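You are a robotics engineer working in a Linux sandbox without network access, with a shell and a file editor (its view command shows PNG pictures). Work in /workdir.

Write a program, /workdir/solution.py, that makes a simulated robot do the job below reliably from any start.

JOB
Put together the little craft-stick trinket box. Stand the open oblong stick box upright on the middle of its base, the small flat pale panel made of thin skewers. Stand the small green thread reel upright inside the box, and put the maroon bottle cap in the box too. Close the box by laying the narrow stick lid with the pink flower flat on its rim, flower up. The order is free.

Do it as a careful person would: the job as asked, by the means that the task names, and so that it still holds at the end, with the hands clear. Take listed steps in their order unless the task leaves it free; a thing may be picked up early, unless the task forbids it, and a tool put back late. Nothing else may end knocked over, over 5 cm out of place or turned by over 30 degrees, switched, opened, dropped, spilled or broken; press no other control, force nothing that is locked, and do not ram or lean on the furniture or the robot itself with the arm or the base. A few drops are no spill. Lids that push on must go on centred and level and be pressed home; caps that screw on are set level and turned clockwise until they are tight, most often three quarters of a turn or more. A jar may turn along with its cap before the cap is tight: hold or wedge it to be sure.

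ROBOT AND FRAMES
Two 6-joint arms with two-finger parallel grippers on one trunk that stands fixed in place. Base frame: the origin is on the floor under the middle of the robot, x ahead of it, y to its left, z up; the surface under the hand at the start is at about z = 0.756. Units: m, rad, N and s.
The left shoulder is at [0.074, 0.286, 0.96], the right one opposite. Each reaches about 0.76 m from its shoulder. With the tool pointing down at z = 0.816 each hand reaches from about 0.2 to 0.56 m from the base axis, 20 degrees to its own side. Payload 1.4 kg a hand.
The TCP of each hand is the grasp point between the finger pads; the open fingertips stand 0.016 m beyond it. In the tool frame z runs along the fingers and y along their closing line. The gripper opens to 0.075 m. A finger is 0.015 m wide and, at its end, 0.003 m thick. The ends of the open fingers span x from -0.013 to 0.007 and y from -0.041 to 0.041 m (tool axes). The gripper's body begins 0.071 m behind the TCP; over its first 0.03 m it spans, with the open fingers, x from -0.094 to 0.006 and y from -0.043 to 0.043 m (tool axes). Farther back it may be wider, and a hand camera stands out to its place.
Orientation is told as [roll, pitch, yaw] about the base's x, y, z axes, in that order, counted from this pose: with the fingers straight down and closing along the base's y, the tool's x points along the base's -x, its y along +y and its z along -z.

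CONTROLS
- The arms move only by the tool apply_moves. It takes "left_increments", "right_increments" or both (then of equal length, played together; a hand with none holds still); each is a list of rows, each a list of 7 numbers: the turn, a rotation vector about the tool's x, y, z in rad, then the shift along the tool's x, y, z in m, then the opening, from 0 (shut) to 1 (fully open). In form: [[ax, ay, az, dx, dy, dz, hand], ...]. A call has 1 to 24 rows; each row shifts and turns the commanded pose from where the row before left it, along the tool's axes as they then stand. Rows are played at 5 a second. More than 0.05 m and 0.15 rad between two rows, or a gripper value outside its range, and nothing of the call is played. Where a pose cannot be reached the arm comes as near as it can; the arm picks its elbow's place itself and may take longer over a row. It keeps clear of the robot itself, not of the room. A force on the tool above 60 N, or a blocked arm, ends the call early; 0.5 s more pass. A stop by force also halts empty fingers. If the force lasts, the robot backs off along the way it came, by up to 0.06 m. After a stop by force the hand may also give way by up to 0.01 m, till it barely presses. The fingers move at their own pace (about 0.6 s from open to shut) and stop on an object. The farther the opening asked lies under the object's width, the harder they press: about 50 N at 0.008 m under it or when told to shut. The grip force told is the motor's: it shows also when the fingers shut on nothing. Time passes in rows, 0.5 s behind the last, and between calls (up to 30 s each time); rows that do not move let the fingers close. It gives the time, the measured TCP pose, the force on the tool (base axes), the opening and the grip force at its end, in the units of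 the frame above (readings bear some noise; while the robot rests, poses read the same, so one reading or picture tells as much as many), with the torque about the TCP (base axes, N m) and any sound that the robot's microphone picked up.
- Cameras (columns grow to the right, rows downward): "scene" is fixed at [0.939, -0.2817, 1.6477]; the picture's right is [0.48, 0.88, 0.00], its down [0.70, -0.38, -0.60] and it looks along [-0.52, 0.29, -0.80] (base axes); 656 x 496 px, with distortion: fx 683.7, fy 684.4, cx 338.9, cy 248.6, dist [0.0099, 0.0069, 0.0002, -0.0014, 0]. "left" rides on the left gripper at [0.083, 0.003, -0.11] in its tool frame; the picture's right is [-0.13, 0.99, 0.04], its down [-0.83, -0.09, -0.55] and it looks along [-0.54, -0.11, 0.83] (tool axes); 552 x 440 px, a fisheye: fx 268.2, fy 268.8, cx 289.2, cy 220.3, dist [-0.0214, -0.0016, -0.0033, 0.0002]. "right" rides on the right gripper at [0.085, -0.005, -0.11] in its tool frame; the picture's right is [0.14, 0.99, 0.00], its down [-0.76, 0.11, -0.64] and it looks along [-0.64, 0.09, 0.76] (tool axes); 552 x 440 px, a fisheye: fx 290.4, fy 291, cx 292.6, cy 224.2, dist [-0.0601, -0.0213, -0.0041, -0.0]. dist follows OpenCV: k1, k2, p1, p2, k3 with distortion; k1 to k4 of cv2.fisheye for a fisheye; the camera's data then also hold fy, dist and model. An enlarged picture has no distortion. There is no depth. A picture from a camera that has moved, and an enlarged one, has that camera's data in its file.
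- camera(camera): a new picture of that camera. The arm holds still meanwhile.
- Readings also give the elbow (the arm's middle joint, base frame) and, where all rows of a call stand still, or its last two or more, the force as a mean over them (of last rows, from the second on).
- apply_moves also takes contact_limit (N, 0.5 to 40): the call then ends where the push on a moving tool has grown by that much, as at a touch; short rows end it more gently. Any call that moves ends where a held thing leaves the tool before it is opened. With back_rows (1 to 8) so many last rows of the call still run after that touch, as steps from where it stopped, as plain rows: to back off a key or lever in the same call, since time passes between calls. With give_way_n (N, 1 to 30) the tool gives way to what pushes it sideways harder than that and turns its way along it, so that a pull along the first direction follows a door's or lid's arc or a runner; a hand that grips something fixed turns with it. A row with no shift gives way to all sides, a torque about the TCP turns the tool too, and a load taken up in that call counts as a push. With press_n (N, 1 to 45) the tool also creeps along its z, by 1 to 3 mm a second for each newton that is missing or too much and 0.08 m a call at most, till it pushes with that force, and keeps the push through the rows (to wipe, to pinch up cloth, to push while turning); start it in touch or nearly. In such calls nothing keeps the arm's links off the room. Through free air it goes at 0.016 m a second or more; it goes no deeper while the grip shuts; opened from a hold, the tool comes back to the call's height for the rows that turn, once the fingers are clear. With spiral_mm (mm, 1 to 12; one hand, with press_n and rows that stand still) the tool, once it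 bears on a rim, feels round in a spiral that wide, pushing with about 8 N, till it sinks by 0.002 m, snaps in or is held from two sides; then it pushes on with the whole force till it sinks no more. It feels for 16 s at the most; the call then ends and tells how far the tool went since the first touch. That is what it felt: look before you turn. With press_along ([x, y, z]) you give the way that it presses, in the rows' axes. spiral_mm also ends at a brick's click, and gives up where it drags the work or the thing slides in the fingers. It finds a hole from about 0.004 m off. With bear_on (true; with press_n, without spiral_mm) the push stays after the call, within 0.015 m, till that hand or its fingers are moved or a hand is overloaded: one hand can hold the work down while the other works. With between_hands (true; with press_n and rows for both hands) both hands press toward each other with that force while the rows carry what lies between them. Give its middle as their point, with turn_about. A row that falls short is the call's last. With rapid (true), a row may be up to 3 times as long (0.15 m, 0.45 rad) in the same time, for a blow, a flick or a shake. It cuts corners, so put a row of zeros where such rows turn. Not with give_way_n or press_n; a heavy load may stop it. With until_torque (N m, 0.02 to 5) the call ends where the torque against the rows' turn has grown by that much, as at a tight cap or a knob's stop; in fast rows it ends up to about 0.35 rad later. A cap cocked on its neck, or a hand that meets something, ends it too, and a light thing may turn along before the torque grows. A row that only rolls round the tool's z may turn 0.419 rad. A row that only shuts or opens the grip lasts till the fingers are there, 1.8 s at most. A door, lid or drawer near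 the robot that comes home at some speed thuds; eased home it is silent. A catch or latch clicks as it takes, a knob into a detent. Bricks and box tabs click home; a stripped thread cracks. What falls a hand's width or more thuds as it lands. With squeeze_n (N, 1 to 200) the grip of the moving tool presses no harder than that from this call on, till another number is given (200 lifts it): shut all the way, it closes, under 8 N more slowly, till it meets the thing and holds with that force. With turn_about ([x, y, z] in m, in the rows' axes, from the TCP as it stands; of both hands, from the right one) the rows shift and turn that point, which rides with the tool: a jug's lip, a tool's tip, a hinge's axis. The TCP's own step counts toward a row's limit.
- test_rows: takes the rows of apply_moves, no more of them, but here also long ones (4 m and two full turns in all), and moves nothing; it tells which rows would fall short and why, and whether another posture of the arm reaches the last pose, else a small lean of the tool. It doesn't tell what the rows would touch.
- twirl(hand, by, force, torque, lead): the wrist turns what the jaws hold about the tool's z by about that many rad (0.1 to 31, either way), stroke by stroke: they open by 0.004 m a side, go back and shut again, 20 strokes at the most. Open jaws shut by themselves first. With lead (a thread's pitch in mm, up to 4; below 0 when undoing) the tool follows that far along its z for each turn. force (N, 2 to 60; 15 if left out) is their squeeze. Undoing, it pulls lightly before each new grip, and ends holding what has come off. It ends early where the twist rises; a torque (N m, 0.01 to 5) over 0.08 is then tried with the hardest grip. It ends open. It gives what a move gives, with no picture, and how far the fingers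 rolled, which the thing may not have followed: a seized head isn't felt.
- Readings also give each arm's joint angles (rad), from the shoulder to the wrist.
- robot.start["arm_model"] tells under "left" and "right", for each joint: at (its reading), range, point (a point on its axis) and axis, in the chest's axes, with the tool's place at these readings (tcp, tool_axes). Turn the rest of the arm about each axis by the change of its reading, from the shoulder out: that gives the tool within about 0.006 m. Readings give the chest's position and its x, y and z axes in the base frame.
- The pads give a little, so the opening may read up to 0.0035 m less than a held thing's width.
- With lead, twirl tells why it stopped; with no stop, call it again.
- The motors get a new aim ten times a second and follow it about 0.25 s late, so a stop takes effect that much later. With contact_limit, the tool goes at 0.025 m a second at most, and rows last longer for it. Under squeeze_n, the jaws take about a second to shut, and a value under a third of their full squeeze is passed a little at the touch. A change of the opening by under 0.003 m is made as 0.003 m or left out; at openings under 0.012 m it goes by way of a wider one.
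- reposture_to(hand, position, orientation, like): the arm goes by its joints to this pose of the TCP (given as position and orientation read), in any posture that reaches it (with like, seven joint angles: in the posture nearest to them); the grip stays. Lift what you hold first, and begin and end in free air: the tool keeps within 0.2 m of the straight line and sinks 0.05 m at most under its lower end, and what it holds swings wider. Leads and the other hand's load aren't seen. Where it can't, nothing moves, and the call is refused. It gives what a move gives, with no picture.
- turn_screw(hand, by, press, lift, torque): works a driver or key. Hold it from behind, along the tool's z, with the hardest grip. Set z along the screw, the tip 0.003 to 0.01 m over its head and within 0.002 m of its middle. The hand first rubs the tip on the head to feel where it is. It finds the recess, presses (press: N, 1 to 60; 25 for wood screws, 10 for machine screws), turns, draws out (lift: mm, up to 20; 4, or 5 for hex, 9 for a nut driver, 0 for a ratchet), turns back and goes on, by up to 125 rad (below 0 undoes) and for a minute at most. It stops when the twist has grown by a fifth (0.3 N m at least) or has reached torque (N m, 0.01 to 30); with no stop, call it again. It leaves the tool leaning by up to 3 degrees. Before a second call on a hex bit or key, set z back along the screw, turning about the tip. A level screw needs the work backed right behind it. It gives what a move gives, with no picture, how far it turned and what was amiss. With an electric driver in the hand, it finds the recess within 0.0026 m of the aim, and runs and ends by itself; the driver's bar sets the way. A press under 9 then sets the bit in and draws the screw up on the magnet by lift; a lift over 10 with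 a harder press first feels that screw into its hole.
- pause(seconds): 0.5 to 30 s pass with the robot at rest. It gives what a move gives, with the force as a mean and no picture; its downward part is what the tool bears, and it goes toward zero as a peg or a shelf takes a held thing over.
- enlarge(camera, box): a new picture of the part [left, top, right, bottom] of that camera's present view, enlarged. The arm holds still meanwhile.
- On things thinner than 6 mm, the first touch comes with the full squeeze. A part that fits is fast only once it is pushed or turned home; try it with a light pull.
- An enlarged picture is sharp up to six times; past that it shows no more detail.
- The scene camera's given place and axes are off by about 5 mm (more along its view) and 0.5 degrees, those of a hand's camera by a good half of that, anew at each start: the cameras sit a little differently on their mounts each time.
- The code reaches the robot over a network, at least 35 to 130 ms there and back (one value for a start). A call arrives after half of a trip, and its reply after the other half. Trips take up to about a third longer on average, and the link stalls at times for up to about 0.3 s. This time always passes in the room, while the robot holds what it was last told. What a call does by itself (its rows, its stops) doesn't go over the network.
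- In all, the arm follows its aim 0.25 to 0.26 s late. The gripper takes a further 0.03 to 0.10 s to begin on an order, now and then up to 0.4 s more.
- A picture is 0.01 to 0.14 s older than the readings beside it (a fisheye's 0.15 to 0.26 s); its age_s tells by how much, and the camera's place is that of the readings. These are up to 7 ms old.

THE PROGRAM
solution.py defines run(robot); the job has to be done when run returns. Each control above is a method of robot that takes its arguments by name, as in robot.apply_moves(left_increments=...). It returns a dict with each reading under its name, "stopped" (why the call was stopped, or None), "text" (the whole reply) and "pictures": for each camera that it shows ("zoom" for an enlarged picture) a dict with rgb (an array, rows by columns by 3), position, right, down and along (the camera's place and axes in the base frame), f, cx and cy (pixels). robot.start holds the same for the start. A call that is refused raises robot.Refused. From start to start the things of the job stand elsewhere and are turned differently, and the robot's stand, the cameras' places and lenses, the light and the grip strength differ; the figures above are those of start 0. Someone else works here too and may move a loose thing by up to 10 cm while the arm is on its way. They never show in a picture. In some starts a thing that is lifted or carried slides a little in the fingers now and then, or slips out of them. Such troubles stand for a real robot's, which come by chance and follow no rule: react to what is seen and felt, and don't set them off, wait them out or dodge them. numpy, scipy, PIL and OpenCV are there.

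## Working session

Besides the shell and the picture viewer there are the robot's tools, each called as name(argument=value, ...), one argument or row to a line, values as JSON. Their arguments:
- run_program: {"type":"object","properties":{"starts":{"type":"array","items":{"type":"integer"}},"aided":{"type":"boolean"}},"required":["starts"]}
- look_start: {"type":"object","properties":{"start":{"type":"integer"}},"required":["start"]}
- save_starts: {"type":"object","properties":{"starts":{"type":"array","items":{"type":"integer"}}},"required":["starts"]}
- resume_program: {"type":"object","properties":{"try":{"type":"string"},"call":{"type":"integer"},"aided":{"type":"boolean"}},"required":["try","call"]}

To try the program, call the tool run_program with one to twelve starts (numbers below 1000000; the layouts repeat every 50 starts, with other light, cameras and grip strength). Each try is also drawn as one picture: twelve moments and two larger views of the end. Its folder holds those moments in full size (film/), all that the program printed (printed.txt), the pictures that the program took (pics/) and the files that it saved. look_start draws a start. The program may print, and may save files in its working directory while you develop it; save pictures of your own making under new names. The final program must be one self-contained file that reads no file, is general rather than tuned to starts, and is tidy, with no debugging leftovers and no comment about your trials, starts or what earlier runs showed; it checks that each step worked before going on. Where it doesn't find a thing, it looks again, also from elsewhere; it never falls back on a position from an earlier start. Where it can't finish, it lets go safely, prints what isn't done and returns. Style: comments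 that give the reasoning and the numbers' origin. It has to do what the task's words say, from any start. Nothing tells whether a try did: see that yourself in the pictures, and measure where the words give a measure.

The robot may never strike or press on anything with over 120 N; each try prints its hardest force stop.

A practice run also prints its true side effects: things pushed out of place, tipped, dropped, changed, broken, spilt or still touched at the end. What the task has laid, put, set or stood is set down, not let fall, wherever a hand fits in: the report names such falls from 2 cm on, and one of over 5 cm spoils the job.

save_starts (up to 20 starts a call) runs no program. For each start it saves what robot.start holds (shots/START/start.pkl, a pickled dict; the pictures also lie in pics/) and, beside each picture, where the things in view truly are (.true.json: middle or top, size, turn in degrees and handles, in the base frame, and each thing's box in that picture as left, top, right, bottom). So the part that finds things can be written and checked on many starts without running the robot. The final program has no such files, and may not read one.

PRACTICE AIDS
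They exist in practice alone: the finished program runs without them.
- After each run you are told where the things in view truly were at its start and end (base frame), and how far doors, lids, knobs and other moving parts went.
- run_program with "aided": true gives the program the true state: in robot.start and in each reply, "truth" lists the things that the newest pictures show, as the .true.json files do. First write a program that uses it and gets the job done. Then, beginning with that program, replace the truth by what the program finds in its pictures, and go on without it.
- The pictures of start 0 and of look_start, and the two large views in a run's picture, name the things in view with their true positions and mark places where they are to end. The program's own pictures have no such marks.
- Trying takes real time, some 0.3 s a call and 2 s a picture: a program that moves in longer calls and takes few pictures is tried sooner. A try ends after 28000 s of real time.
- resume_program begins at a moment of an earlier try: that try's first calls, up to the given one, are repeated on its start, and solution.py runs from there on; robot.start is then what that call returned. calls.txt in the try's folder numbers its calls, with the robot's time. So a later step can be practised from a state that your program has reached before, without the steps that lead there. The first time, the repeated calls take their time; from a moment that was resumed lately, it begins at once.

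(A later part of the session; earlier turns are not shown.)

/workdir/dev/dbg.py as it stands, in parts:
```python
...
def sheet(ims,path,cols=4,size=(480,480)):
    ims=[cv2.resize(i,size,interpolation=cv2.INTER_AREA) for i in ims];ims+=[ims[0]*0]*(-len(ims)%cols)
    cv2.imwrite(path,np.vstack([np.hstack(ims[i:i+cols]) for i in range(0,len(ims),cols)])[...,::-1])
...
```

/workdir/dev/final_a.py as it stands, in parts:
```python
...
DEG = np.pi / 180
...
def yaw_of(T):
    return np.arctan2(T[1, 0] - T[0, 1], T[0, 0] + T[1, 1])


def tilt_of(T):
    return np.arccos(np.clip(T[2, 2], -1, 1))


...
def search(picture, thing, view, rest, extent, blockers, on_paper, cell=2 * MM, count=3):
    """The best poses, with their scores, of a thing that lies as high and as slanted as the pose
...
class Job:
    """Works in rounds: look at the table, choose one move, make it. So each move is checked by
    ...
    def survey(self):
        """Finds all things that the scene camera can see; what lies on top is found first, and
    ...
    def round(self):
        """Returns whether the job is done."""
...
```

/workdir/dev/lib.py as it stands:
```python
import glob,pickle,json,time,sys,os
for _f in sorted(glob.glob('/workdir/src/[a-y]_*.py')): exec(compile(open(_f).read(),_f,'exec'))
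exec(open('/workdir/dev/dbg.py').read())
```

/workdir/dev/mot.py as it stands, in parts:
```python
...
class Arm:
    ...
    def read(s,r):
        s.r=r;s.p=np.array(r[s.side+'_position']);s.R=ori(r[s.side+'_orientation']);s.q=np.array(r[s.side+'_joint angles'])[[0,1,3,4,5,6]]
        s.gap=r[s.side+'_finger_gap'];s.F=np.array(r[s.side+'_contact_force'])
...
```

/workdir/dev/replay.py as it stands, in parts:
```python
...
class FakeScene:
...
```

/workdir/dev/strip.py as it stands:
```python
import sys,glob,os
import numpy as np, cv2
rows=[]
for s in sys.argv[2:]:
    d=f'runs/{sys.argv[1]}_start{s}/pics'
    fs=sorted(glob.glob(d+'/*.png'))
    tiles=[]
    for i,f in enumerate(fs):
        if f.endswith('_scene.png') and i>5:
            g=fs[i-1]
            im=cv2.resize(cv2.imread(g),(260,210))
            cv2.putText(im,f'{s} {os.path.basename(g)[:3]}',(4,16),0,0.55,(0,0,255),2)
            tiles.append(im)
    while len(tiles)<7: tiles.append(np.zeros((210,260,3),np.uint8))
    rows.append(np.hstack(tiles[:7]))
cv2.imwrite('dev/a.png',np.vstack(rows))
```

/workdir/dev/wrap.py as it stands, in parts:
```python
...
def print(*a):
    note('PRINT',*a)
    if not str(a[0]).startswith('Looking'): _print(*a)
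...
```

```bash
cd /workdir && mkdir -p /tmp/w && cat > dev/t50.py <<'E'
exec(open('/workdir/dev/replay.py').read())
os.chdir('/tmp/w')
for f in glob.glob('v*.jpg'): os.remove(f)
run=sys.argv[1]
job=Job.__new__(Job)
job.arms=[];job.places, job.surveyed, job.first_seen, job.last_seen = {}, {}, {}, {}
job.contents, job.put_in = {}, set();job.failures, job.seatings, job.misses = Counter(), Counter(), Counter();job.lid_carried=False
for n in sys.argv[2:]:
    job.scene=FakeScene(run,int(n));LOG['lines']=[]
    job.survey()
    print('\n'.join(LOG['lines']))
    for t,p in job.places.items(): print(t.name,(p[:3,3]*1e3).round(),round(yaw_of(p)/DEG),round(tilt_of(p)/DEG),'raw',(job.surveyed[t][:3,3]*1e3).round())
sheet([cv2.imread(f)[...,::-1] for f in sorted(glob.glob('v*.jpg'))],'/workdir/dev/a.png',8,(230,230))
E
python dev/t50.py 053_start49 4 103
```

```text
Traceback (most recent call last):
  File "/workdir/dev/t50.py", line 9, in <module>
    job.scene=FakeScene(run,int(n));LOG['lines']=[]
                                    ^^^
NameError: name 'LOG' is not defined
```

View /workdir/dev/a.png

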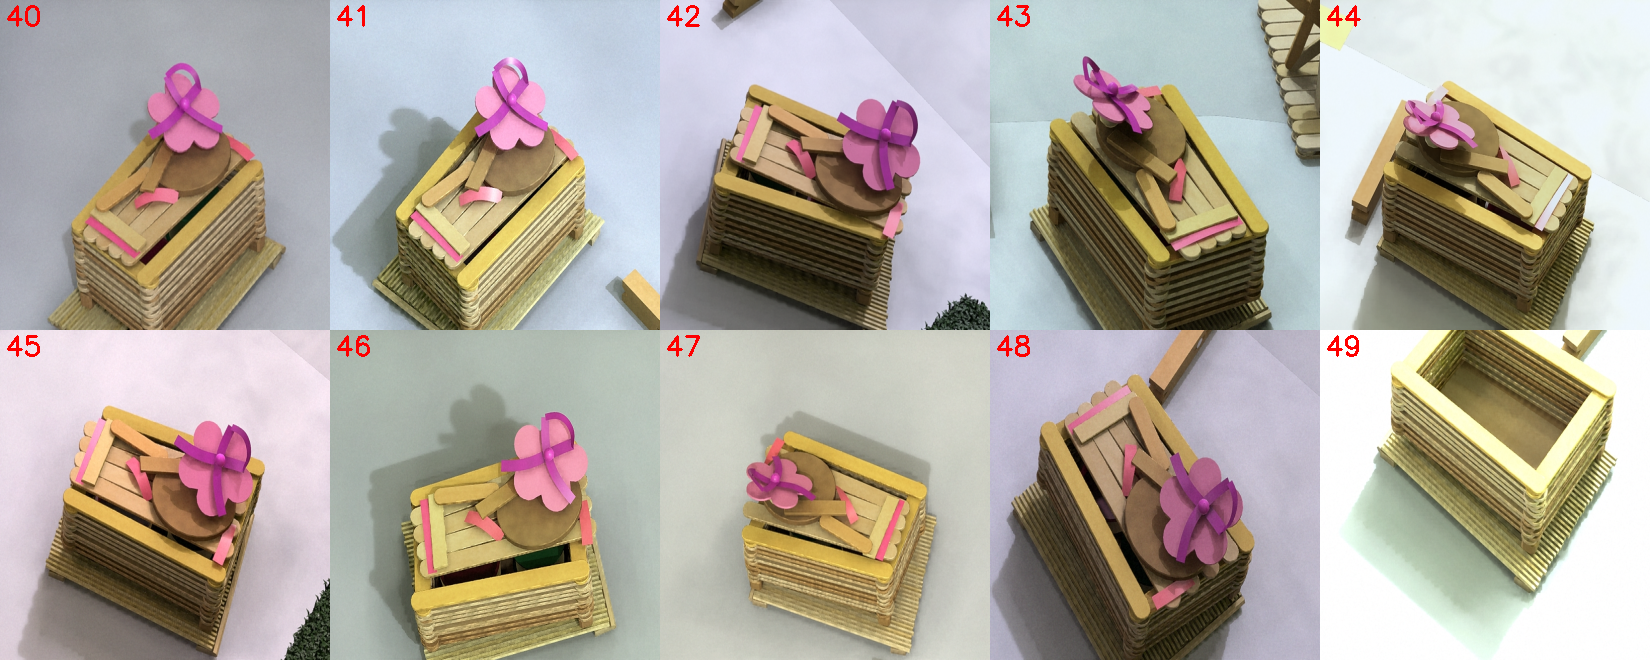

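```bash
cd /workdir && sed -i "1a exec(open('/workdir/dev/wrap.py').read().split('class Spy')[0])" dev/t50.py && python dev/t50.py 053_start49 4 103
```

```text
[0 0s]   fit lid 0.0 0.09 [-0.2  1.1 -0.3 -0.   0.  -1.8] #1
[0 0s]   fit lid 0.0 0.11 [ 1.1  0.8  0.1  0.  -0.  -1. ] #2
[0 0s]   fit lid 0.0 0.08 [ 0.1  0.3  1.5  0.  -0.  -2.7] #3
[0 0s]   fit lid 0.15 0.13 [  0.9   1.1  -0.9   4.2 -12.5  -3.2] #4
[0 0s]   fit lid 0.15 0.09 [ 1.4  1.   1.   1.  -2.6 -1.2] #5
[0 0s]   fit lid 0.15 0.08 [ 1.4 -0.8  1.1 -1.6 -1.8 -4.5] #6
[0 0s]   fit box 0.0 0.57 [ 8.1 -7.8 24.1  0.2  0.2  0.7] #7
[0 0s]   fit box 0.0 0.15 [ 0.6 -4.9 -2.6 -0.   0.   4.6] #8
[0 0s]   fit box 0.15 0.59 [ 5.9 -5.4 19.8  1.4  1.2  1. ] #9
[0 0s]   fit box 0.15 0.13 [ 1.5 -3.2  2.4  4.   8.6  5.5] #10
[0 0s]   fit panel 0.0 0.78 [ 12.1 -16.1  24.4  -0.1   0.3   3.1] #11
[0 0s]   fit reel 0.0 1.0 [ 13.7 -17.3  22.5   0.1   0.1  -0. ] #12
[0 0s]   fit cap 0.0 0.8 [ 7.  -9.4  6.5  0.2  0.1 -0. ] #13
[0 0s]   fit cap 0.1 0.57 [-0.4  4.  -7.6 -0.1 -0.3 -0. ] #14
[0 0s]   fit cap 0.0 0.32 [ 2.4 -2.9  0.3  0.   0.   0. ] #15
[0 0s]   fit cap 0.1 0.17 [-2.5 -1.8 -0.4 -0.  -0.  -0. ] #16
[0 0s]   fit cap 0.0 0.4 [ 3.4  0.2 -1.  -0.  -0.  -0. ] #17
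[0 0s]   fit cap 0.1 0.28 [ 2.8 -1.9 -0.7  0.  -0.   0. ] #18
[0 0s]   fit lid 0.0 0.09 [-0.2  1.1 -0.3 -0.   0.  -1.8] #19
[0 0s]   fit lid 0.0 0.11 [ 1.1  0.8  0.1  0.  -0.  -1. ] #20
[0 0s]   fit lid 0.0 0.08 [ 0.1  0.3  1.5  0.  -0.  -2.7] #21
[0 0s]   fit lid 0.15 0.13 [  0.9   1.1  -0.9   4.2 -12.5  -3.2] #22
[0 0s]   fit lid 0.15 0.09 [ 1.4  1.   1.   1.  -2.6 -1.2] #23
[0 0s]   fit lid 0.15 0.08 [ 1.4 -0.8  1.1 -1.6 -1.8 -4.5] #24
[0 0s] survey panel
[0 0s] survey box
[0 0s] survey reel
[0 0s] survey cap
panel [530. -52. 760.] 3 0 raw [540. -66. 784.]
box [ 606. -253.  760.] 1 0 raw [ 614. -262.  784.]
reel [505. 135. 760.] 0 0 raw [516. 117. 782.]
cap [516. 194. 760.] 0 0 raw [519. 189. 766.]
[0 0s]   fit lid 0.0 0.09 [-0.2  0.2  0.8  0.  -0.  -1.5] #25
[0 0s]   fit lid 0.0 0.08 [ 1.3 -0.5  1.5  0.  -0.  -1. ] #26
[0 0s]   fit lid 0.15 0.15 [  1.2   0.3   0.1   4.1 -13.   -3.4] #27
[0 0s]   fit lid 0.15 0.12 [ 1.3 -0.1  0.6  1.2 -1.8 -2. ] #28
[0 0s]   fit box -0.1 0.0 [0. 0. 0. 0. 0. 0.] #29
[0 0s]   fit box 0.0 0.0 [0. 0. 0. 0. 0. 0.] #30
[0 0s]   fit box 0.0 0.0 [0. 0. 0. 0. 0. 0.] #31
[0 0s]   fit box 0.0 0.9 [ 11.  -15.2  31.3   0.2   0.6   0.4] #32
[0 0s]   fit panel -0.1 0.58 [-0.1 -0.2 -0.1  0.   0.  -0.7] #33
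[0 0s]   fit panel 0.0 0.77 [-0.3 -1.2 -0.4  0.1  0.1 -1.2] #34
[0 0s]   fit reel -0.1 1.0 [-0.  -0.1  0.   0.   0.  -0. ] #35
[0 0s]   fit cap -0.1 0.8 [ 0.1  0.  -0.   0.   0.  -0. ] #36
[0 0s]   fit cap 0.0 0.47 [-0.3  0.1  0.2  0.  -0.   0. ] #37
[0 0s]   fit cap 0.0 0.82 [ 5.1 -9.4  6.6  0.2  0.1 -0. ] #38
[0 0s]   fit lid 0.0 0.09 [-0.2  0.2  0.8  0.  -0.  -1.5] #39
[0 0s]   fit lid 0.0 0.08 [ 1.3 -0.5  1.5  0.  -0.  -1. ] #40
[0 0s]   fit lid 0.0 0.55 [-0.9 -0.5  0.8  0.   0.  -2.8] #41
[0 0s]   fit lid 0.15 0.15 [  1.2   0.3   0.1   4.1 -13.   -3.4] #42
[0 0s]   fit lid 0.15 0.12 [ 1.3 -0.1  0.6  1.2 -1.8 -2. ] #43
[0 0s]   fit lid 0.15 0.5 [-0.7 -0.   1.3  4.2  1.6 -2.2] #44
[0 0s] survey panel
[0 0s] survey box
[0 0s] survey lid
[0 0s] survey reel
[0 0s] survey cap
panel [529. -53. 760.] 2 0 raw [529. -53. 760.]
box [526. -51. 767.] 8 0 raw [537. -65. 791.]
lid [536. -74. 767.] 5 0 raw [533. -71. 761.]
reel [505. 135. 760.] 0 0 raw [516. 117. 782.]
cap [516. 194. 760.] 0 0 raw [519. 189. 766.]
```

View /workdir/dev/a.png

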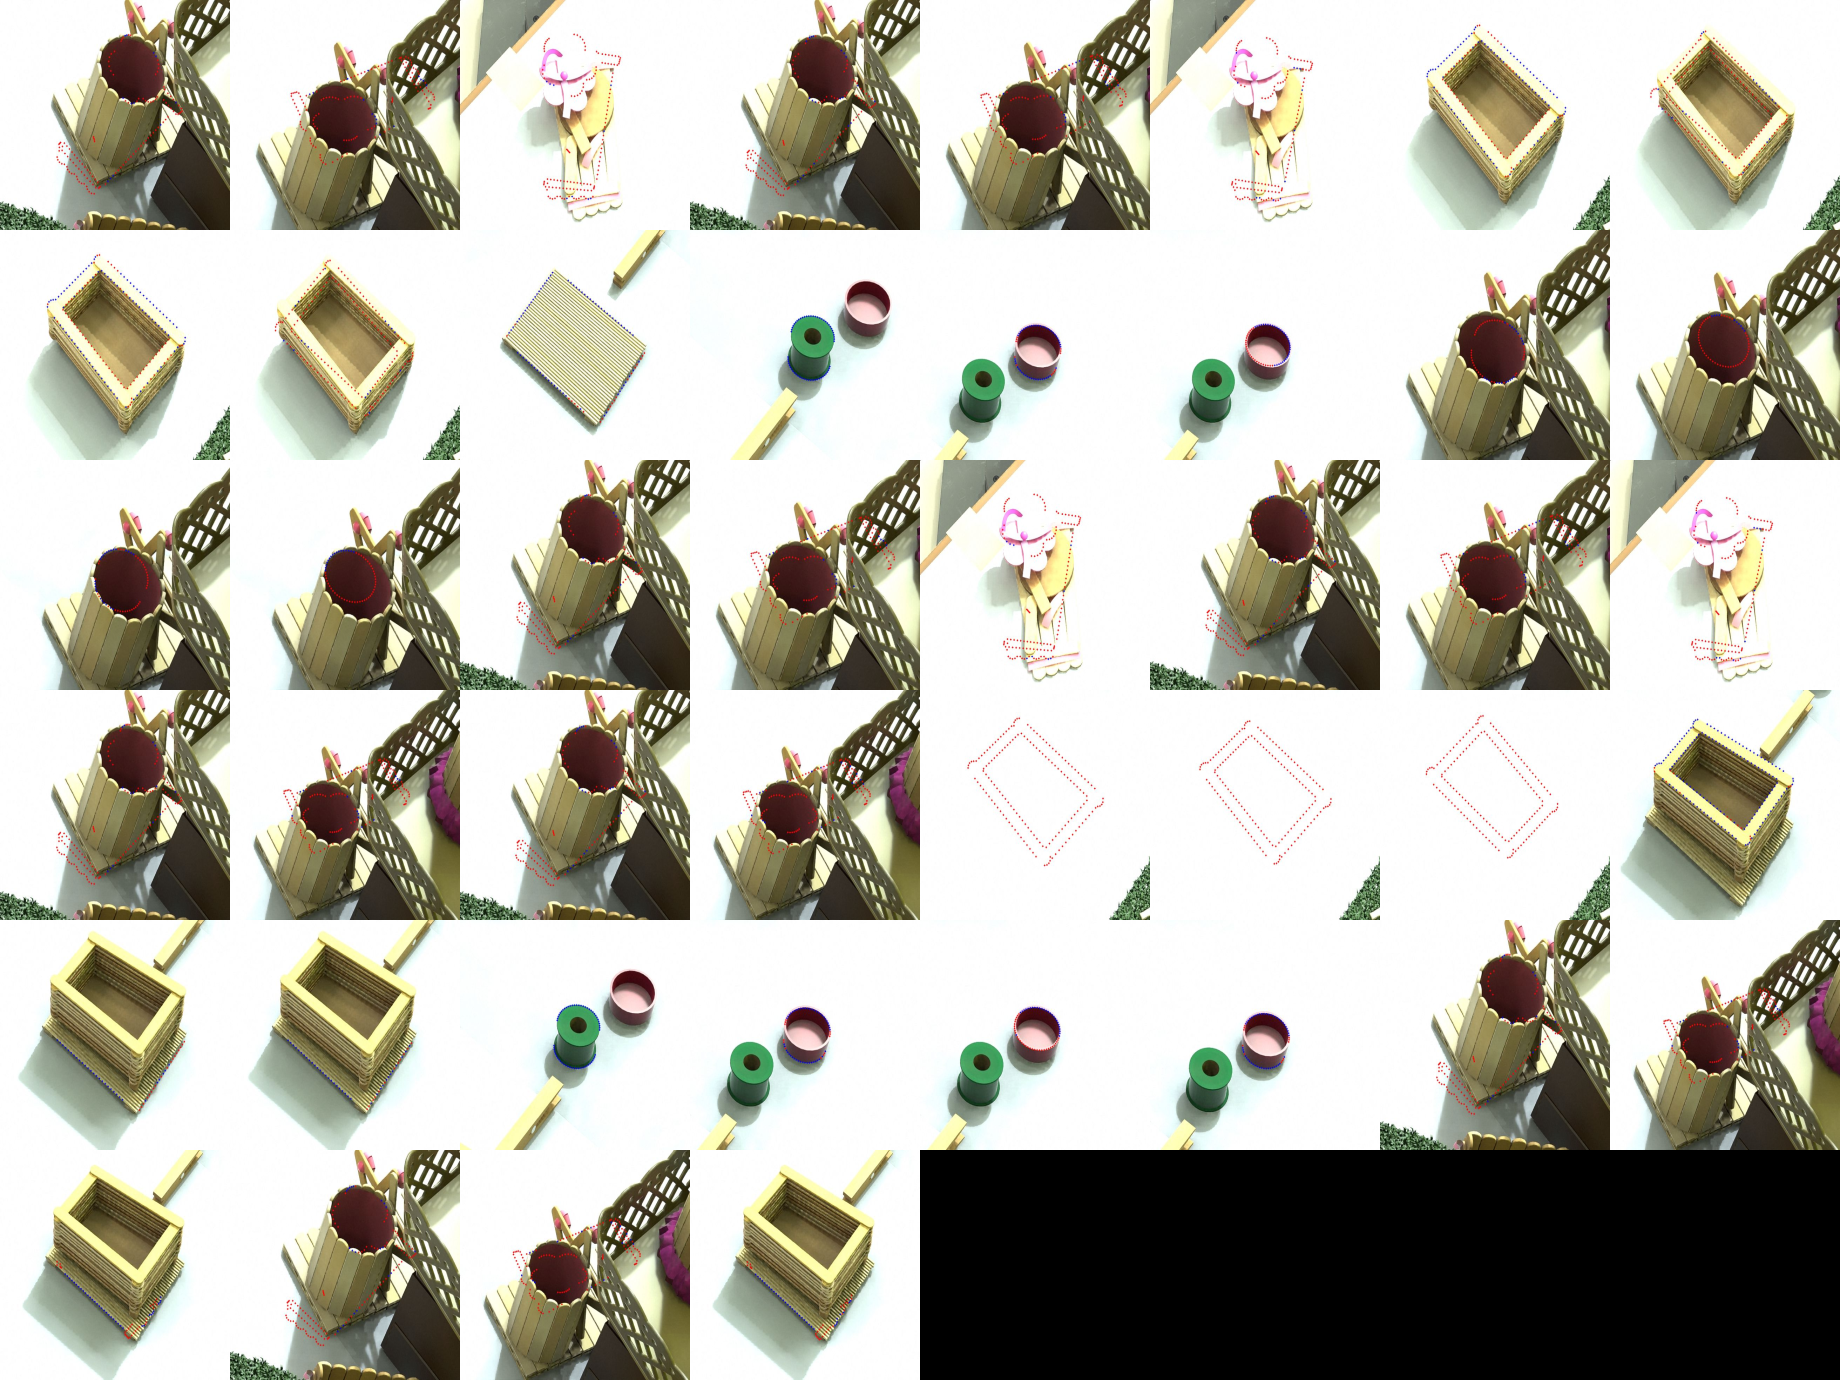

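```bash
cd /workdir && cat > dev/t51.py <<'E'
import glob,os,re,json,cv2,numpy as np
from collections import defaultdict
S=defaultdict(dict)
for d in sorted(glob.glob('runs/*_start*'))+sorted(glob.glob('shots/*')):
    m=re.search(r'start(\d+)|shots/(\d+)',d)
    if not m: continue
    s=int(m[1] or m[2])
    for cam in ('scene','left','right'):
        fs=sorted(glob.glob(f'{d}/pics/*_{cam}.png'))[:4]
        if fs and len(fs)>len(S[s].get(cam,((),))[0]):
            S[s][cam]=([float((cv2.imread(f).min(2)>=250).mean()) for f in fs],d)
print(len(S))
for cam in ('scene','left','right'):
    v=sorted([(round(max(S[s][cam][0]),3),s,S[s][cam][1]) for s in S if cam in S[s]],reverse=True)
    print(cam,len(v),v[:10])
E
python dev/t51.py
python - <<'E'
import cv2,numpy as np
d='/workdir/runs/053_start49/pics/'
ims=[cv2.resize(cv2.imread(d+f),(620,500)) for f in ('000_scene.png','004_scene.png','007_zoom.png','103_scene.png','021_right.png','000_left.png')]
cv2.imwrite('/workdir/dev/a.png',np.vstack([np.hstack(ims[:3]),np.hstack(ims[3:])]))
E
```

```text
178
scene 178 [(0.531, 49, 'runs/053_start49'), (0.352, 250, 'runs/050_start250'), (0.275, 106, 'runs/032_start106'), (0.264, 173, 'runs/041_start173'), (0.258, 156, 'runs/037_start156'), (0.235, 168, 'runs/038_start168'), (0.228, 159, 'runs/037_start159'), (0.225, 261, 'runs/051_start261'), (0.218, 167, 'runs/038_start167'), (0.215, 267, 'runs/051_start267')]
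left 178 [(0.367, 176, 'runs/041_start176'), (0.353, 260, 'runs/051_start260'), (0.348, 13, 'runs/027_start13'), (0.326, 19, 'runs/028_start19'), (0.295, 227, 'runs/050_start227'), (0.295, 42, 'runs/053_start42'), (0.268, 106, 'runs/032_start106'), (0.265, 22, 'runs/029_start22'), (0.253, 217, 'runs/049_start217'), (0.251, 168, 'runs/038_start168')]
right 178 [(0.365, 121, 'runs/033_start121'), (0.323, 21, 'runs/029_start21'), (0.316, 3, 'runs/020_start3'), (0.248, 50, 'shots/50'), (0.239, 119, 'runs/033_start119'), (0.222, 36, 'runs/052_start36'), (0.212, 64, 'runs/034_start64'), (0.209, 33, 'runs/052_start33'), (0.202, 260, 'runs/051_start260'), (0.201, 163, 'runs/038_start163')]
```

View /workdir/dev/a.png

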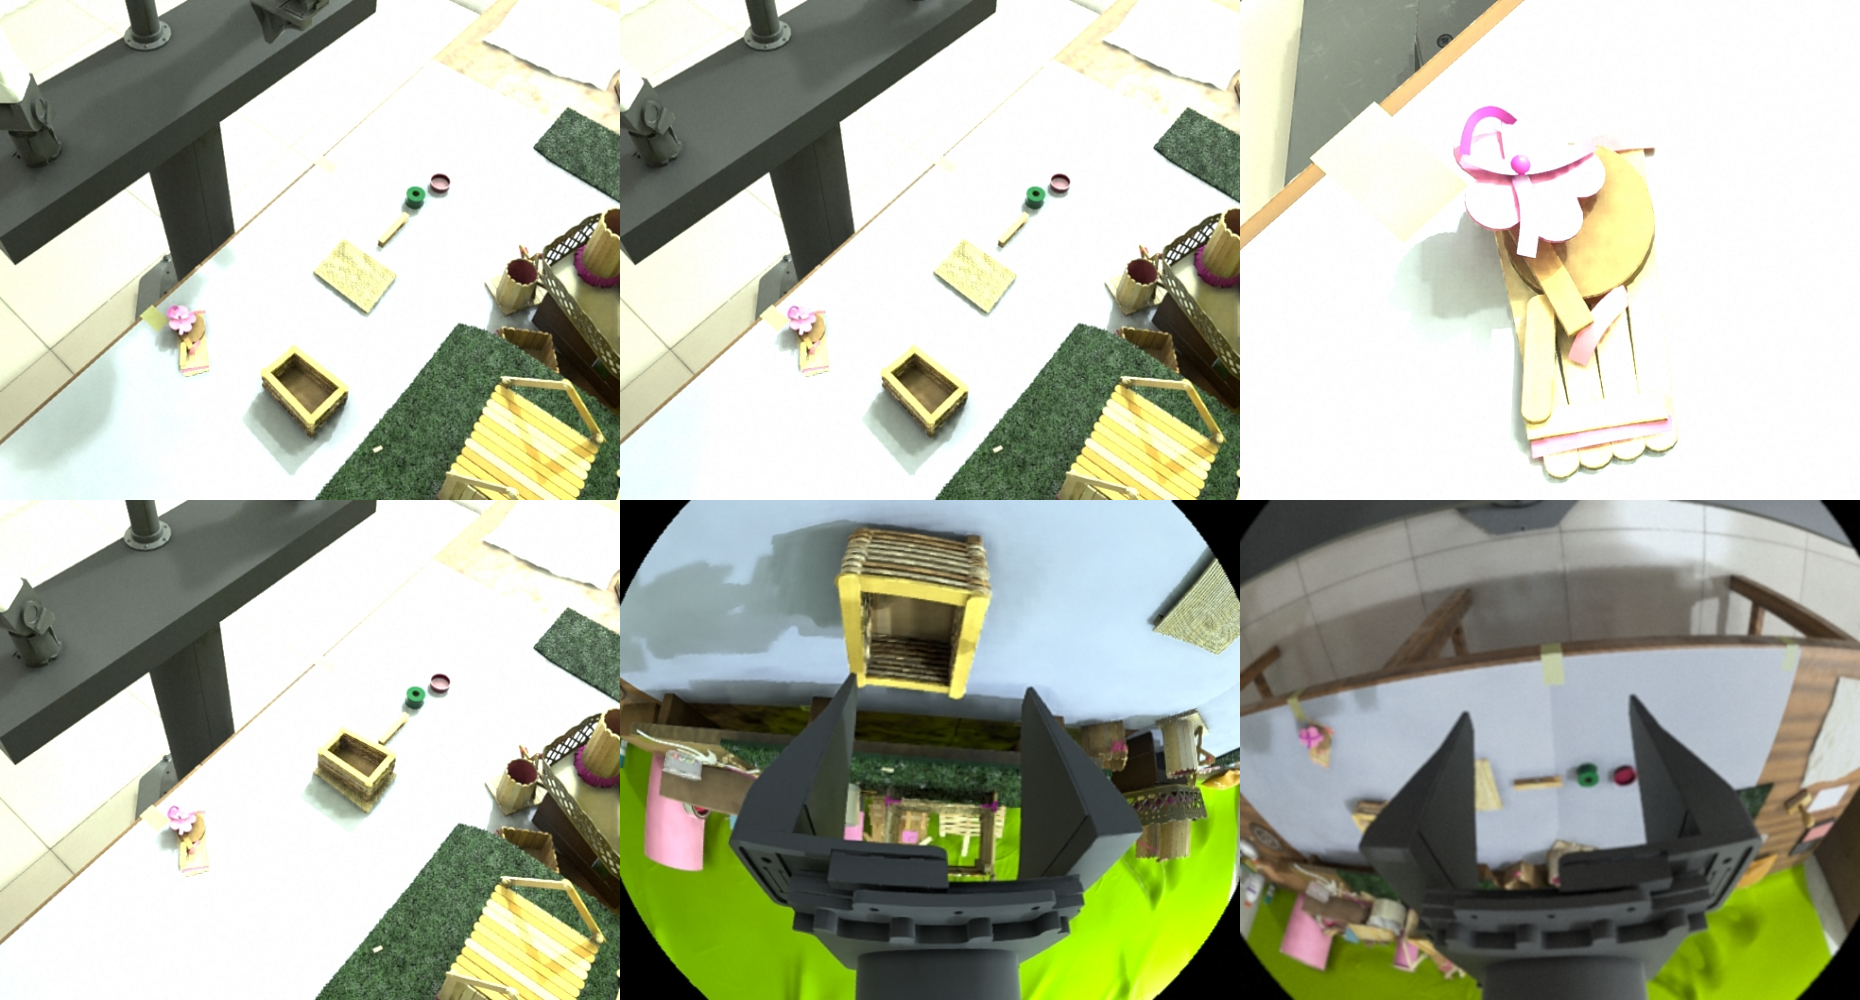

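```bash
cd /workdir && sed -i 's/len(tiles)<7/len(tiles)<8/; s/tiles\[:7\]/tiles[:8]/; s/(260,210)/(235,200)/; s/(210,260,3)/(200,235,3)/' dev/strip.py && python dev/strip.py 053 40 41 43 48; grep -h -B0 "MOVE\|left the tool" runs/04[1-9]_start*/log.txt runs/05[01]_start*/log.txt | grep -v PRINT | awk '/MOVE/{m=$4" "$11; if($6 ~ /\[/){for(i=1;i<=NF;i++) if($i=="gap") m=$4" "$(i+1)}; n[m]++} /left the tool/{s[m]++} END{for(k in n) print k, n[k], s[k]+0}' | sort
```

```text
box 0.024 50 0
box 0.075 48 0
cap 0.016 74 0
lid 0.056 59 0
lid 0.058 18 0
reel 0.048 69 0
```

View /workdir/dev/a.png

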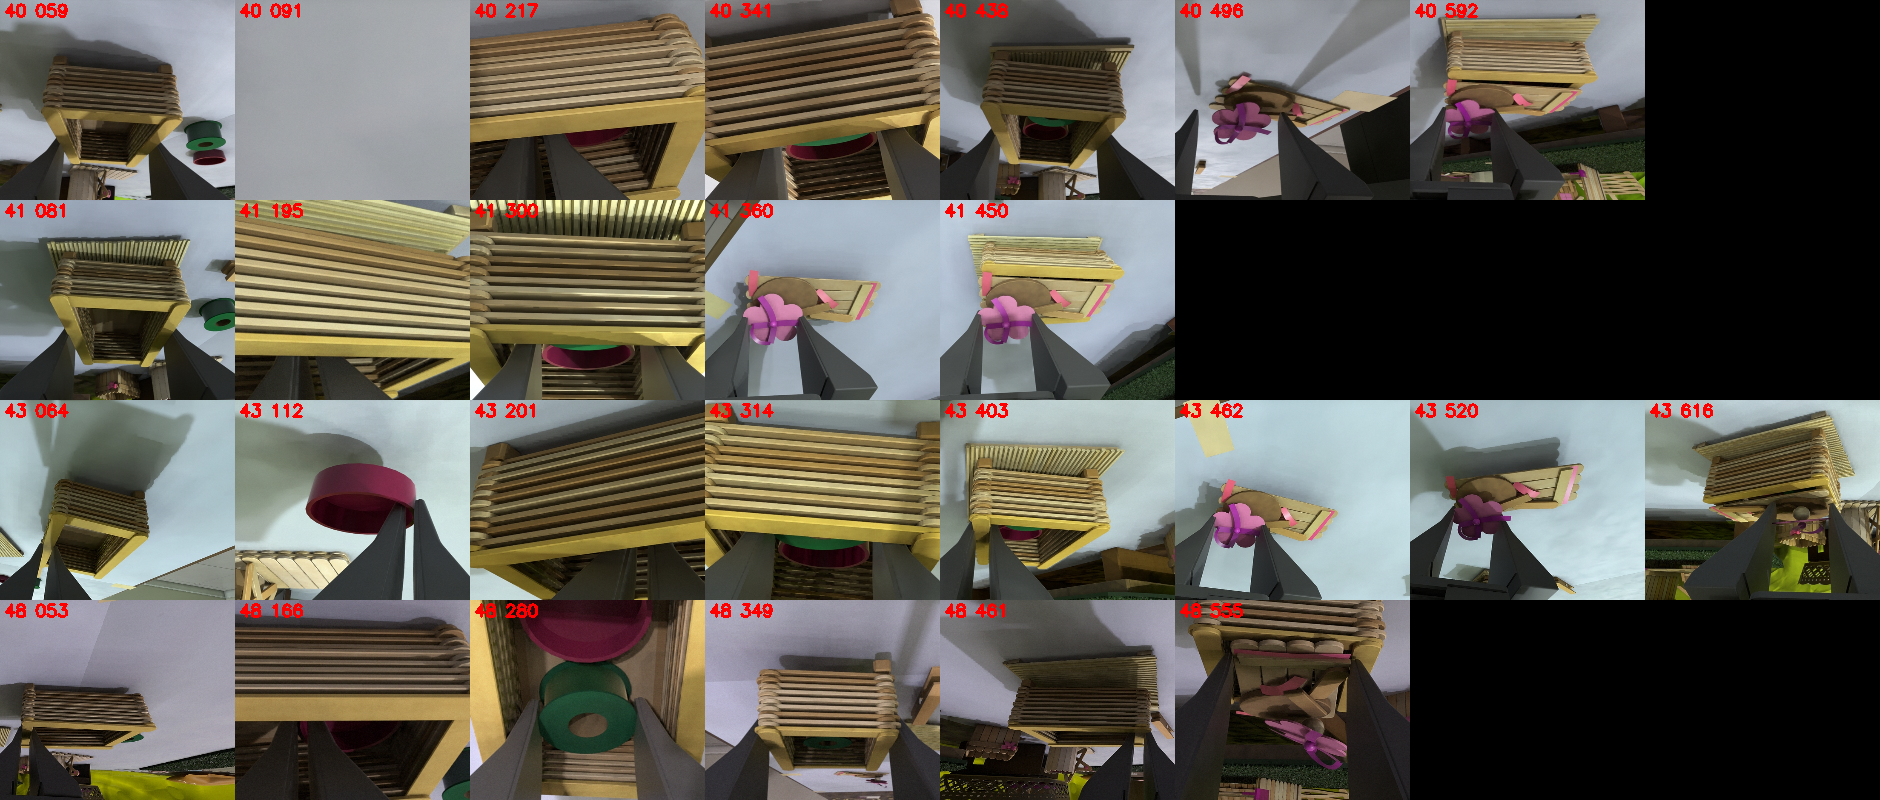

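```bash
cd /workdir && cat > dev/t52.py <<'E'
import glob,re
from collections import Counter,defaultdict
n=Counter();ev=defaultdict(list)
for d in sorted(glob.glob('runs/0[3-5][0-9]_start*')):
    try: L=open(d+'/log.txt').read().split('\n')
    except FileNotFoundError: continue
    m=None;gap=None
    for l in L:
        k=re.search(r'MOVE (\w+).* lean (\d+) gap (\S+)',l)
        if k: m=(k[1],round(float(k[3])*1e3));lean=k[2];gap=None;holds=0
        k=re.search(r'  gap (\S+) expected',l)
        if k and m: gap=round(float(k[1]),1);n[m]+=1
        if '] hold ' in l: holds+=1
        if 'PRINT' in l and ('left the tool' in l or 'slipped' in l or 'shifted' in l): ev[m].append((d[5:],lean,gap,holds,'shift' if 'shifted' in l else 'slip'))
for m in sorted(n): print(m,n[m],len(ev[m]));[print('    ',e) for e in ev[m]]
E
python dev/t52.py; cat src/d_arm.py | sed -n 150,354p
```

```text
('box', 24) 96 7
     ('031_start25', '30', 8.2, 0, 'slip')
     ('034_start124', '20', 8.3, 0, 'slip')
     ('034_start124', '20', 8.3, 0, 'slip')
     ('037_start151', '30', 8.1, 1, 'slip')
     ('041_start201', '30', 8.1, 1, 'slip')
     ('049_start225', '35', 8.1, 1, 'slip')
     ('051_start266', '0', 8.2, 1, 'slip')
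('box', 75) 98 4
     ('032_start106', '30', 67.0, 0, 'slip')
     ('032_start110', '20', 65.5, 1, 'slip')
     ('034_start128', '30', 65.7, 2, 'slip')
     ('051_start264', '10', 65.3, 1, 'slip')
('cap', 16) 139 1
     ('032_start110', '40', 2.5, 18, 'slip')
('lid', 56) 113 4
     ('032_start101', '35', 35.9, 1, 'slip')
     ('038_start161', '30', 35.4, 2, 'shift')
     ('049_start218', '45', 34.8, 0, 'shift')
     ('051_start264', '10', 36.9, 1, 'slip')
('lid', 58) 32 12
     ('031_start20', '30', 39.9, 1, 'slip')
     ('032_start101', '30', 39.8, 1, 'slip')
     ('032_start107', '20', 40.1, 0, 'slip')
     ('033_start120', '30', 40.0, 0, 'slip')
     ('033_start120', '30', 40.0, 0, 'slip')
     ('037_start151', '35', 39.9, 1, 'shift')
     ('038_start170', '30', 39.9, 1, 'slip')
     ('041_start201', '35', 40.0, 1, 'slip')
     ('049_start220', '30', 39.9, 3, 'slip')
     ('050_start201', '30', 40.0, 1, 'slip')
     ('050_start222', '0', 37.0, 0, 'slip')
     ('050_start255', '10', 40.9, 0, 'slip')
('reel', 48) 133 1
     ('032_start101', '30', 30.3, 11, 'slip')
        near = np.minimum(np.linalg.norm(self.posture(hands)[0][..., :2], axis=-1), camera_x)
        low = self.margins(hands)
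        hands[..., 2, 3] += 30 * MM
        reach, angle = np.minimum(low, self.margins(hands))
        cost = 3 * ramp(reach, 40 * MM, 0) ** 2 + 2 * ramp(angle, 14 * DEG, 2 * DEG) ** 2 + 2 * ramp(near, 0.24, 0.19)
        return np.where((reach < 0) | (angle < 2 * DEG) | (near < 0.19), NEVER, cost)

    def within_reach(self, T):
        """The nearest pose to T that the arm reaches: drawn toward the shoulder or, less gladly, lowered."""
        if self.reaches(T):
            return T
        inward, down = np.mgrid[0:81:2, 0:31:3].reshape(2, -1) * MM
        near = np.repeat(T[None], len(down), 0)
        near[:, :3, 3] -= np.outer(inward, self.posture(T)[1]) + np.outer(down, UP)
        return near[np.argmin(inward + 5 * down + NEVER * ~self.reaches(near))]

    def parking(self, eye):
        """A pose out of the other arm's way, swung aside just so far that the arm (a slab 40 cm
        long and 33 cm high) hides least of the table from this eye."""
        slab = solid(prism([(-50, -60), (400, -60), (400, 60), (-50, 60)], -20, 330))
        frames = [flat(*self.shoulder, np.sign(self.shoulder[1]) * swing * DEG) for swing in (65, 85, 105, 125)]
        frame = min(frames, key=lambda T: hidden(apply(inv(T), eye), apply(inv(T), WORK_AREA), slab).sum())
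        return hand_pose(apply(frame, (0.29, 0, 0)), yaw_of(frame), 0)

    # -- moving

    def play(self, poses, **options):
        """Leads the commanded pose through these poses, one a row where the rows' limits allow. A
        row that is out of reach ends its call, with the command left where the arm got to; up to
        three such rows are passed over."""
        passed_over = 0
        while poses:
            path = [self.command]
            for goal in poses:
                start, step = path[-1], step_to(path[-1], goal)
                count = int(max(np.linalg.norm(step[:3]) / ROW_SHIFT, np.linalg.norm(step[3:]) / ROW_TURN)) + 1
                path += [nudge(start, step * (k + 1) / count) for k in range(count)]
            steps = [inv(before) @ after for before, after in zip(path, path[1:ROWS_A_CALL + 1])]
            rows = [np.r_[turn_of(step), step[:3, 3], self.opening].tolist() for step in steps]
            reply = self.robot.apply_moves(**{self.side + "_increments": rows}, **options)
            self.take(reply)
            short = re.search(r"out of reach.*?row (\d+)", reply["text"])
            self.command, *poses = path[int(short[1]) if short else len(rows):]
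            if reply["stopped"] or short:
                self.command, self.adrift, passed_over = self.read, not reply["stopped"], passed_over + 1
            if reply["stopped"] or passed_over > 3:
                raise Trouble(f"the {self.side} arm stopped: {reply['stopped'] or 'out of reach'}")

    def anchor(self):
        """After a row out of reach the command is known only to about a degree, and rows are
        relative. Asking outright for the present pose (in free air) makes it known again."""
        if self.adrift:
            here = self.read
            angles = Rotation.from_matrix(here[:3, :3] @ FINGERS_DOWN).as_euler("xyz")
            with suppress(self.robot.Refused):
                self.take(self.robot.reposture_to(hand=self.side, position=here[:3, 3].tolist(),
                                                  orientation=angles.tolist(), like=self.joints))
                self.command, self.adrift = here, False

    def route(self, start, goal, stride):
        """Poses from start to goal that swing about the shoulder and keep the wrist's roll off its stops."""
        ends = []
        for T in (start, goal):
            x, y, z = T[:3, 3] - self.shoulder
            bearing = np.arctan2(y, x)
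            ends.append(np.r_[np.hypot(x, y), z, bearing, bearing + wrap(heading(T) - bearing),
                              turn_of(turn(-UP * heading(T)) @ T[:3, :3] @ FINGERS_DOWN)])
        change = ends[1] - ends[0]
        count = int(max(np.linalg.norm(goal[:3, 3] - start[:3, 3]), np.linalg.norm(change[3:]) / 4) * 1.2 / stride) + 2
        return [pose(self.shoulder + (r * np.cos(bearing), r * np.sin(bearing), z),
                     turn(UP * yaw) @ turn(lean) @ FINGERS_DOWN)
                for r, z, bearing, yaw, *lean in np.linspace(*ends, count)]

    def lead(self):
        """By how much each joint's command is ahead of it, apart from the sag."""
        return np.linalg.solve(self.jacobian(self.read), step_to(self.read, self.command)) + SAG

    def glide(self, path):
        """Follows a path, with each joint's command ahead by its slack in the way that it turns."""
        lead, last, commands = self.lead(), self.read, []
        for T in self.as_read(np.array(path)):
            jacobian = self.jacobian(T)
            lead = np.clip(lead + 2 * np.linalg.solve(jacobian, step_to(last, T)), -SLACK, SLACK)
            commands.append(nudge(T, jacobian @ (lead - SAG)))
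            last = T
        self.unlearn_tilt(0.4)
        self.play(commands)
        self.ways = np.sign(self.lead())

    def centre(self):
        """What has to be in the right place (tool axes): the load, or else the fingertips. A slant
        in the fingers that lifts the load's edge by under 2 mm does no harm, and is not made up for."""
        if not self.load:
            return pose(TIP)
        back, most = turn_of(inv(self.grip.hand @ self.held)) * (1, 1, 0), 2 * MM / self.load.radius
        return self.held @ pose(R=turn(back * most / max(np.linalg.norm(back), most)))

    def correct(self, goal):
        """One short step toward the goal. Every joint that moves adds its scatter, and one that
        turns back (against its last way) far more, so the step uses only the joints that pay."""
        centre, effect = self.centre(), self.jacobian(self.read)
        effect[:3] += np.cross(effect[3:].T, self.tool[:3, :3] @ centre[:3, 3]).T
        # Height matters half as much as the place, and a degree as much as 0.6 mm.
        weights = np.array([1, 1, 0.5, 0.035, 0.035, 0.035])
        miss = weights * step_to(self.tool @ centre, self.within_reach(goal) @ centre)
        effect *= weights[:, None]

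        def error(want):
            scatter = np.where(want * self.ways < 0, SLACK / 2, SCATTER * (want != 0))
            return np.sum((effect @ want - miss) ** 2) + np.sum((effect * scatter) ** 2)

        choices = (np.linalg.lstsq(effect * used, miss, rcond=None)[0] * used for used in product((0, 1), repeat=6))
        want = min(choices, key=error)
        # Part of the present lead is chance, so it is blended with the usual one. Against
        # something in the way the push thus levels off at four times the step.
        lead, usual = self.lead(), SLACK * np.sign(want)
        more = np.where(want * self.ways < 0, 0.8 * usual - lead, 0.25 * (usual - lead) * (want != 0))
        self.ways = np.where(want == 0, self.ways, np.sign(want))
        step = self.jacobian(self.command) @ (want + more)
        count = int(np.linalg.norm(miss[:3] / weights[:3]) / (8 * MM)) + 1
        self.unlearn_tilt(0.05)
        self.play([nudge(self.command, step * (k + 1) / count) for k in range(count)])

    def rise(self, *heights):
        start = self.tool
        self.glide([self.within_reach(raised(start, height)) for height in heights])

    def pressure(self):
        """How far the command lies below the tool, beyond what friction accounts for (about 1.3 N a mm)."""
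        lead = self.lead()
        return -self.jacobian(self.read)[2] @ (lead - lead.clip(-SLACK, SLACK))

    def set_gap(self, gap, **options):
        """Moves the fingers and waits until they are there or stand still."""
        self.opening = float(np.clip(gap / FULL_GAP, 0, 1))
        for _ in range(3):
            before = self.gap
            self.play([self.command] * 2, **options)
            if abs(self.gap - gap) < 0.2 * MM or abs(self.gap - before) < 0.3 * MM:
                break

    def holds(self):
        """Whether the fingers are still as far apart as the load keeps them."""
        if self.load and self.gap < max(self.hold_gap - 6 * MM, 0.3 * MM):
            self.load = None
        return self.load is not None

    # -- seeing

    def blockers(self, with_load=True):
        """What hides the table from the hand's camera, as (pose in the camera's axes, faces)."""
        parts = [(self.view @ pose((0, side * self.gap / 2, 0)), faces) for side, faces in FINGER_SOLIDS]
        if self.load and with_load:
            parts += [(self.view @ self.held, faces) for faces in self.load.solids]
        return parts + [(self.view, PALM_SOLID)]

    def calibrate(self):
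        """The camera's given place on the hand is off by some mm; the open fingers show by how much."""
        if self.calibration > 0.9:
            return
        outline = finger_outline(self.gap)
        picture = self.camera.close_up(apply(self.given_view, outline.far), 12 * MM)
        shift, _, share = fit(picture, outline, self.given_view, pose(), spread(*[4 * MM] * 3, *[0.3 * DEG] * 3),
                              reaches=(9, 7, 5, 4, 3, 2, 1.2, 1.2))
        note("calibrate", self.side, shift[:3, 3] / MM, share, picture=picture, items=[(outline, self.given_view @ shift)])
        if share > self.calibration:
            self.view, self.calibration = self.given_view @ shift, share

    def prospect(self, thing, place, tool):
        """How well the camera would see a thing with the tool at this pose: the share of its
        outline that shows at over 8 degrees, and by about how much its place would be left open.
        An edge fixes the thing only across the view of it, to 0.3 mm for some 20 points."""
        seen, lens, outline = self.view @ inv(tool) @ place, self.camera.lens, thing.outline
        rays = inv(seen)[:3, 3] - outline.far
        shown = lens.shows(lens.project(apply(seen, outline.far)), 30) & outline.in_view(seen, self.blockers())
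        shown &= rays[:, 2] > np.sin(8 * DEG) * np.linalg.norm(rays, axis=1)
        across = np.cross(rays, outline.along)
        slopes = (np.c_[across, np.cross(outline.far, across)] / np.linalg.norm(across, axis=1, keepdims=True))[shown]
        certainty = slopes.T @ slopes / (1.3 * MM) ** 2 + np.linalg.inv(spread(*np.repeat([8 * MM, 2 * DEG], 3)))
        return shown.mean(), np.sqrt(np.linalg.inv(certainty)[:2, :2].trace())

    def tilt_model(self, T):
        """How each of the offsets turns the tool."""
        wrist, _, axis, link, _, _ = self.posture(T)
        stretch = (np.linalg.norm(wrist[..., :2], axis=-1, keepdims=True) - 0.45) / 0.1
        x, y, z = np.moveaxis(T[..., :3, :3], -1, 0)
        return np.stack([axis, np.cross(axis, link), z, axis * stretch, x, y, 0 * x + (1, 0, 0), 0 * x + (0, 1, 0)], -1)

    def tilt_doubt(self):
        """Covariance of the tool's tilt, with 0.4 degrees for what the offsets do not explain."""
        model = self.tilt_model(self.read)[:2]
        return model @ self.offset_doubt @ model.T + spread(0.4 * DEG, 0.4 * DEG)

    def learn_tilt(self, seeming_tilt, doubt_after):
        """A level thing that seems tilted tells the tool's tilt (a Kalman step)."""
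        doubt = self.tilt_doubt()
        gain = self.offset_doubt @ self.tilt_model(self.read)[:2].T @ np.linalg.inv(doubt)
        self.offsets = self.offsets - gain @ seeming_tilt
        self.offset_doubt = self.offset_doubt - gain @ (doubt - doubt_after) @ gain.T

    def unlearn_tilt(self, share):
        """The wrist's gears have up to 5 degrees of play, which a move or a touch may take up."""
        self.offset_doubt = self.offset_doubt + share * (OFFSET_DOUBT - self.offset_doubt)
```

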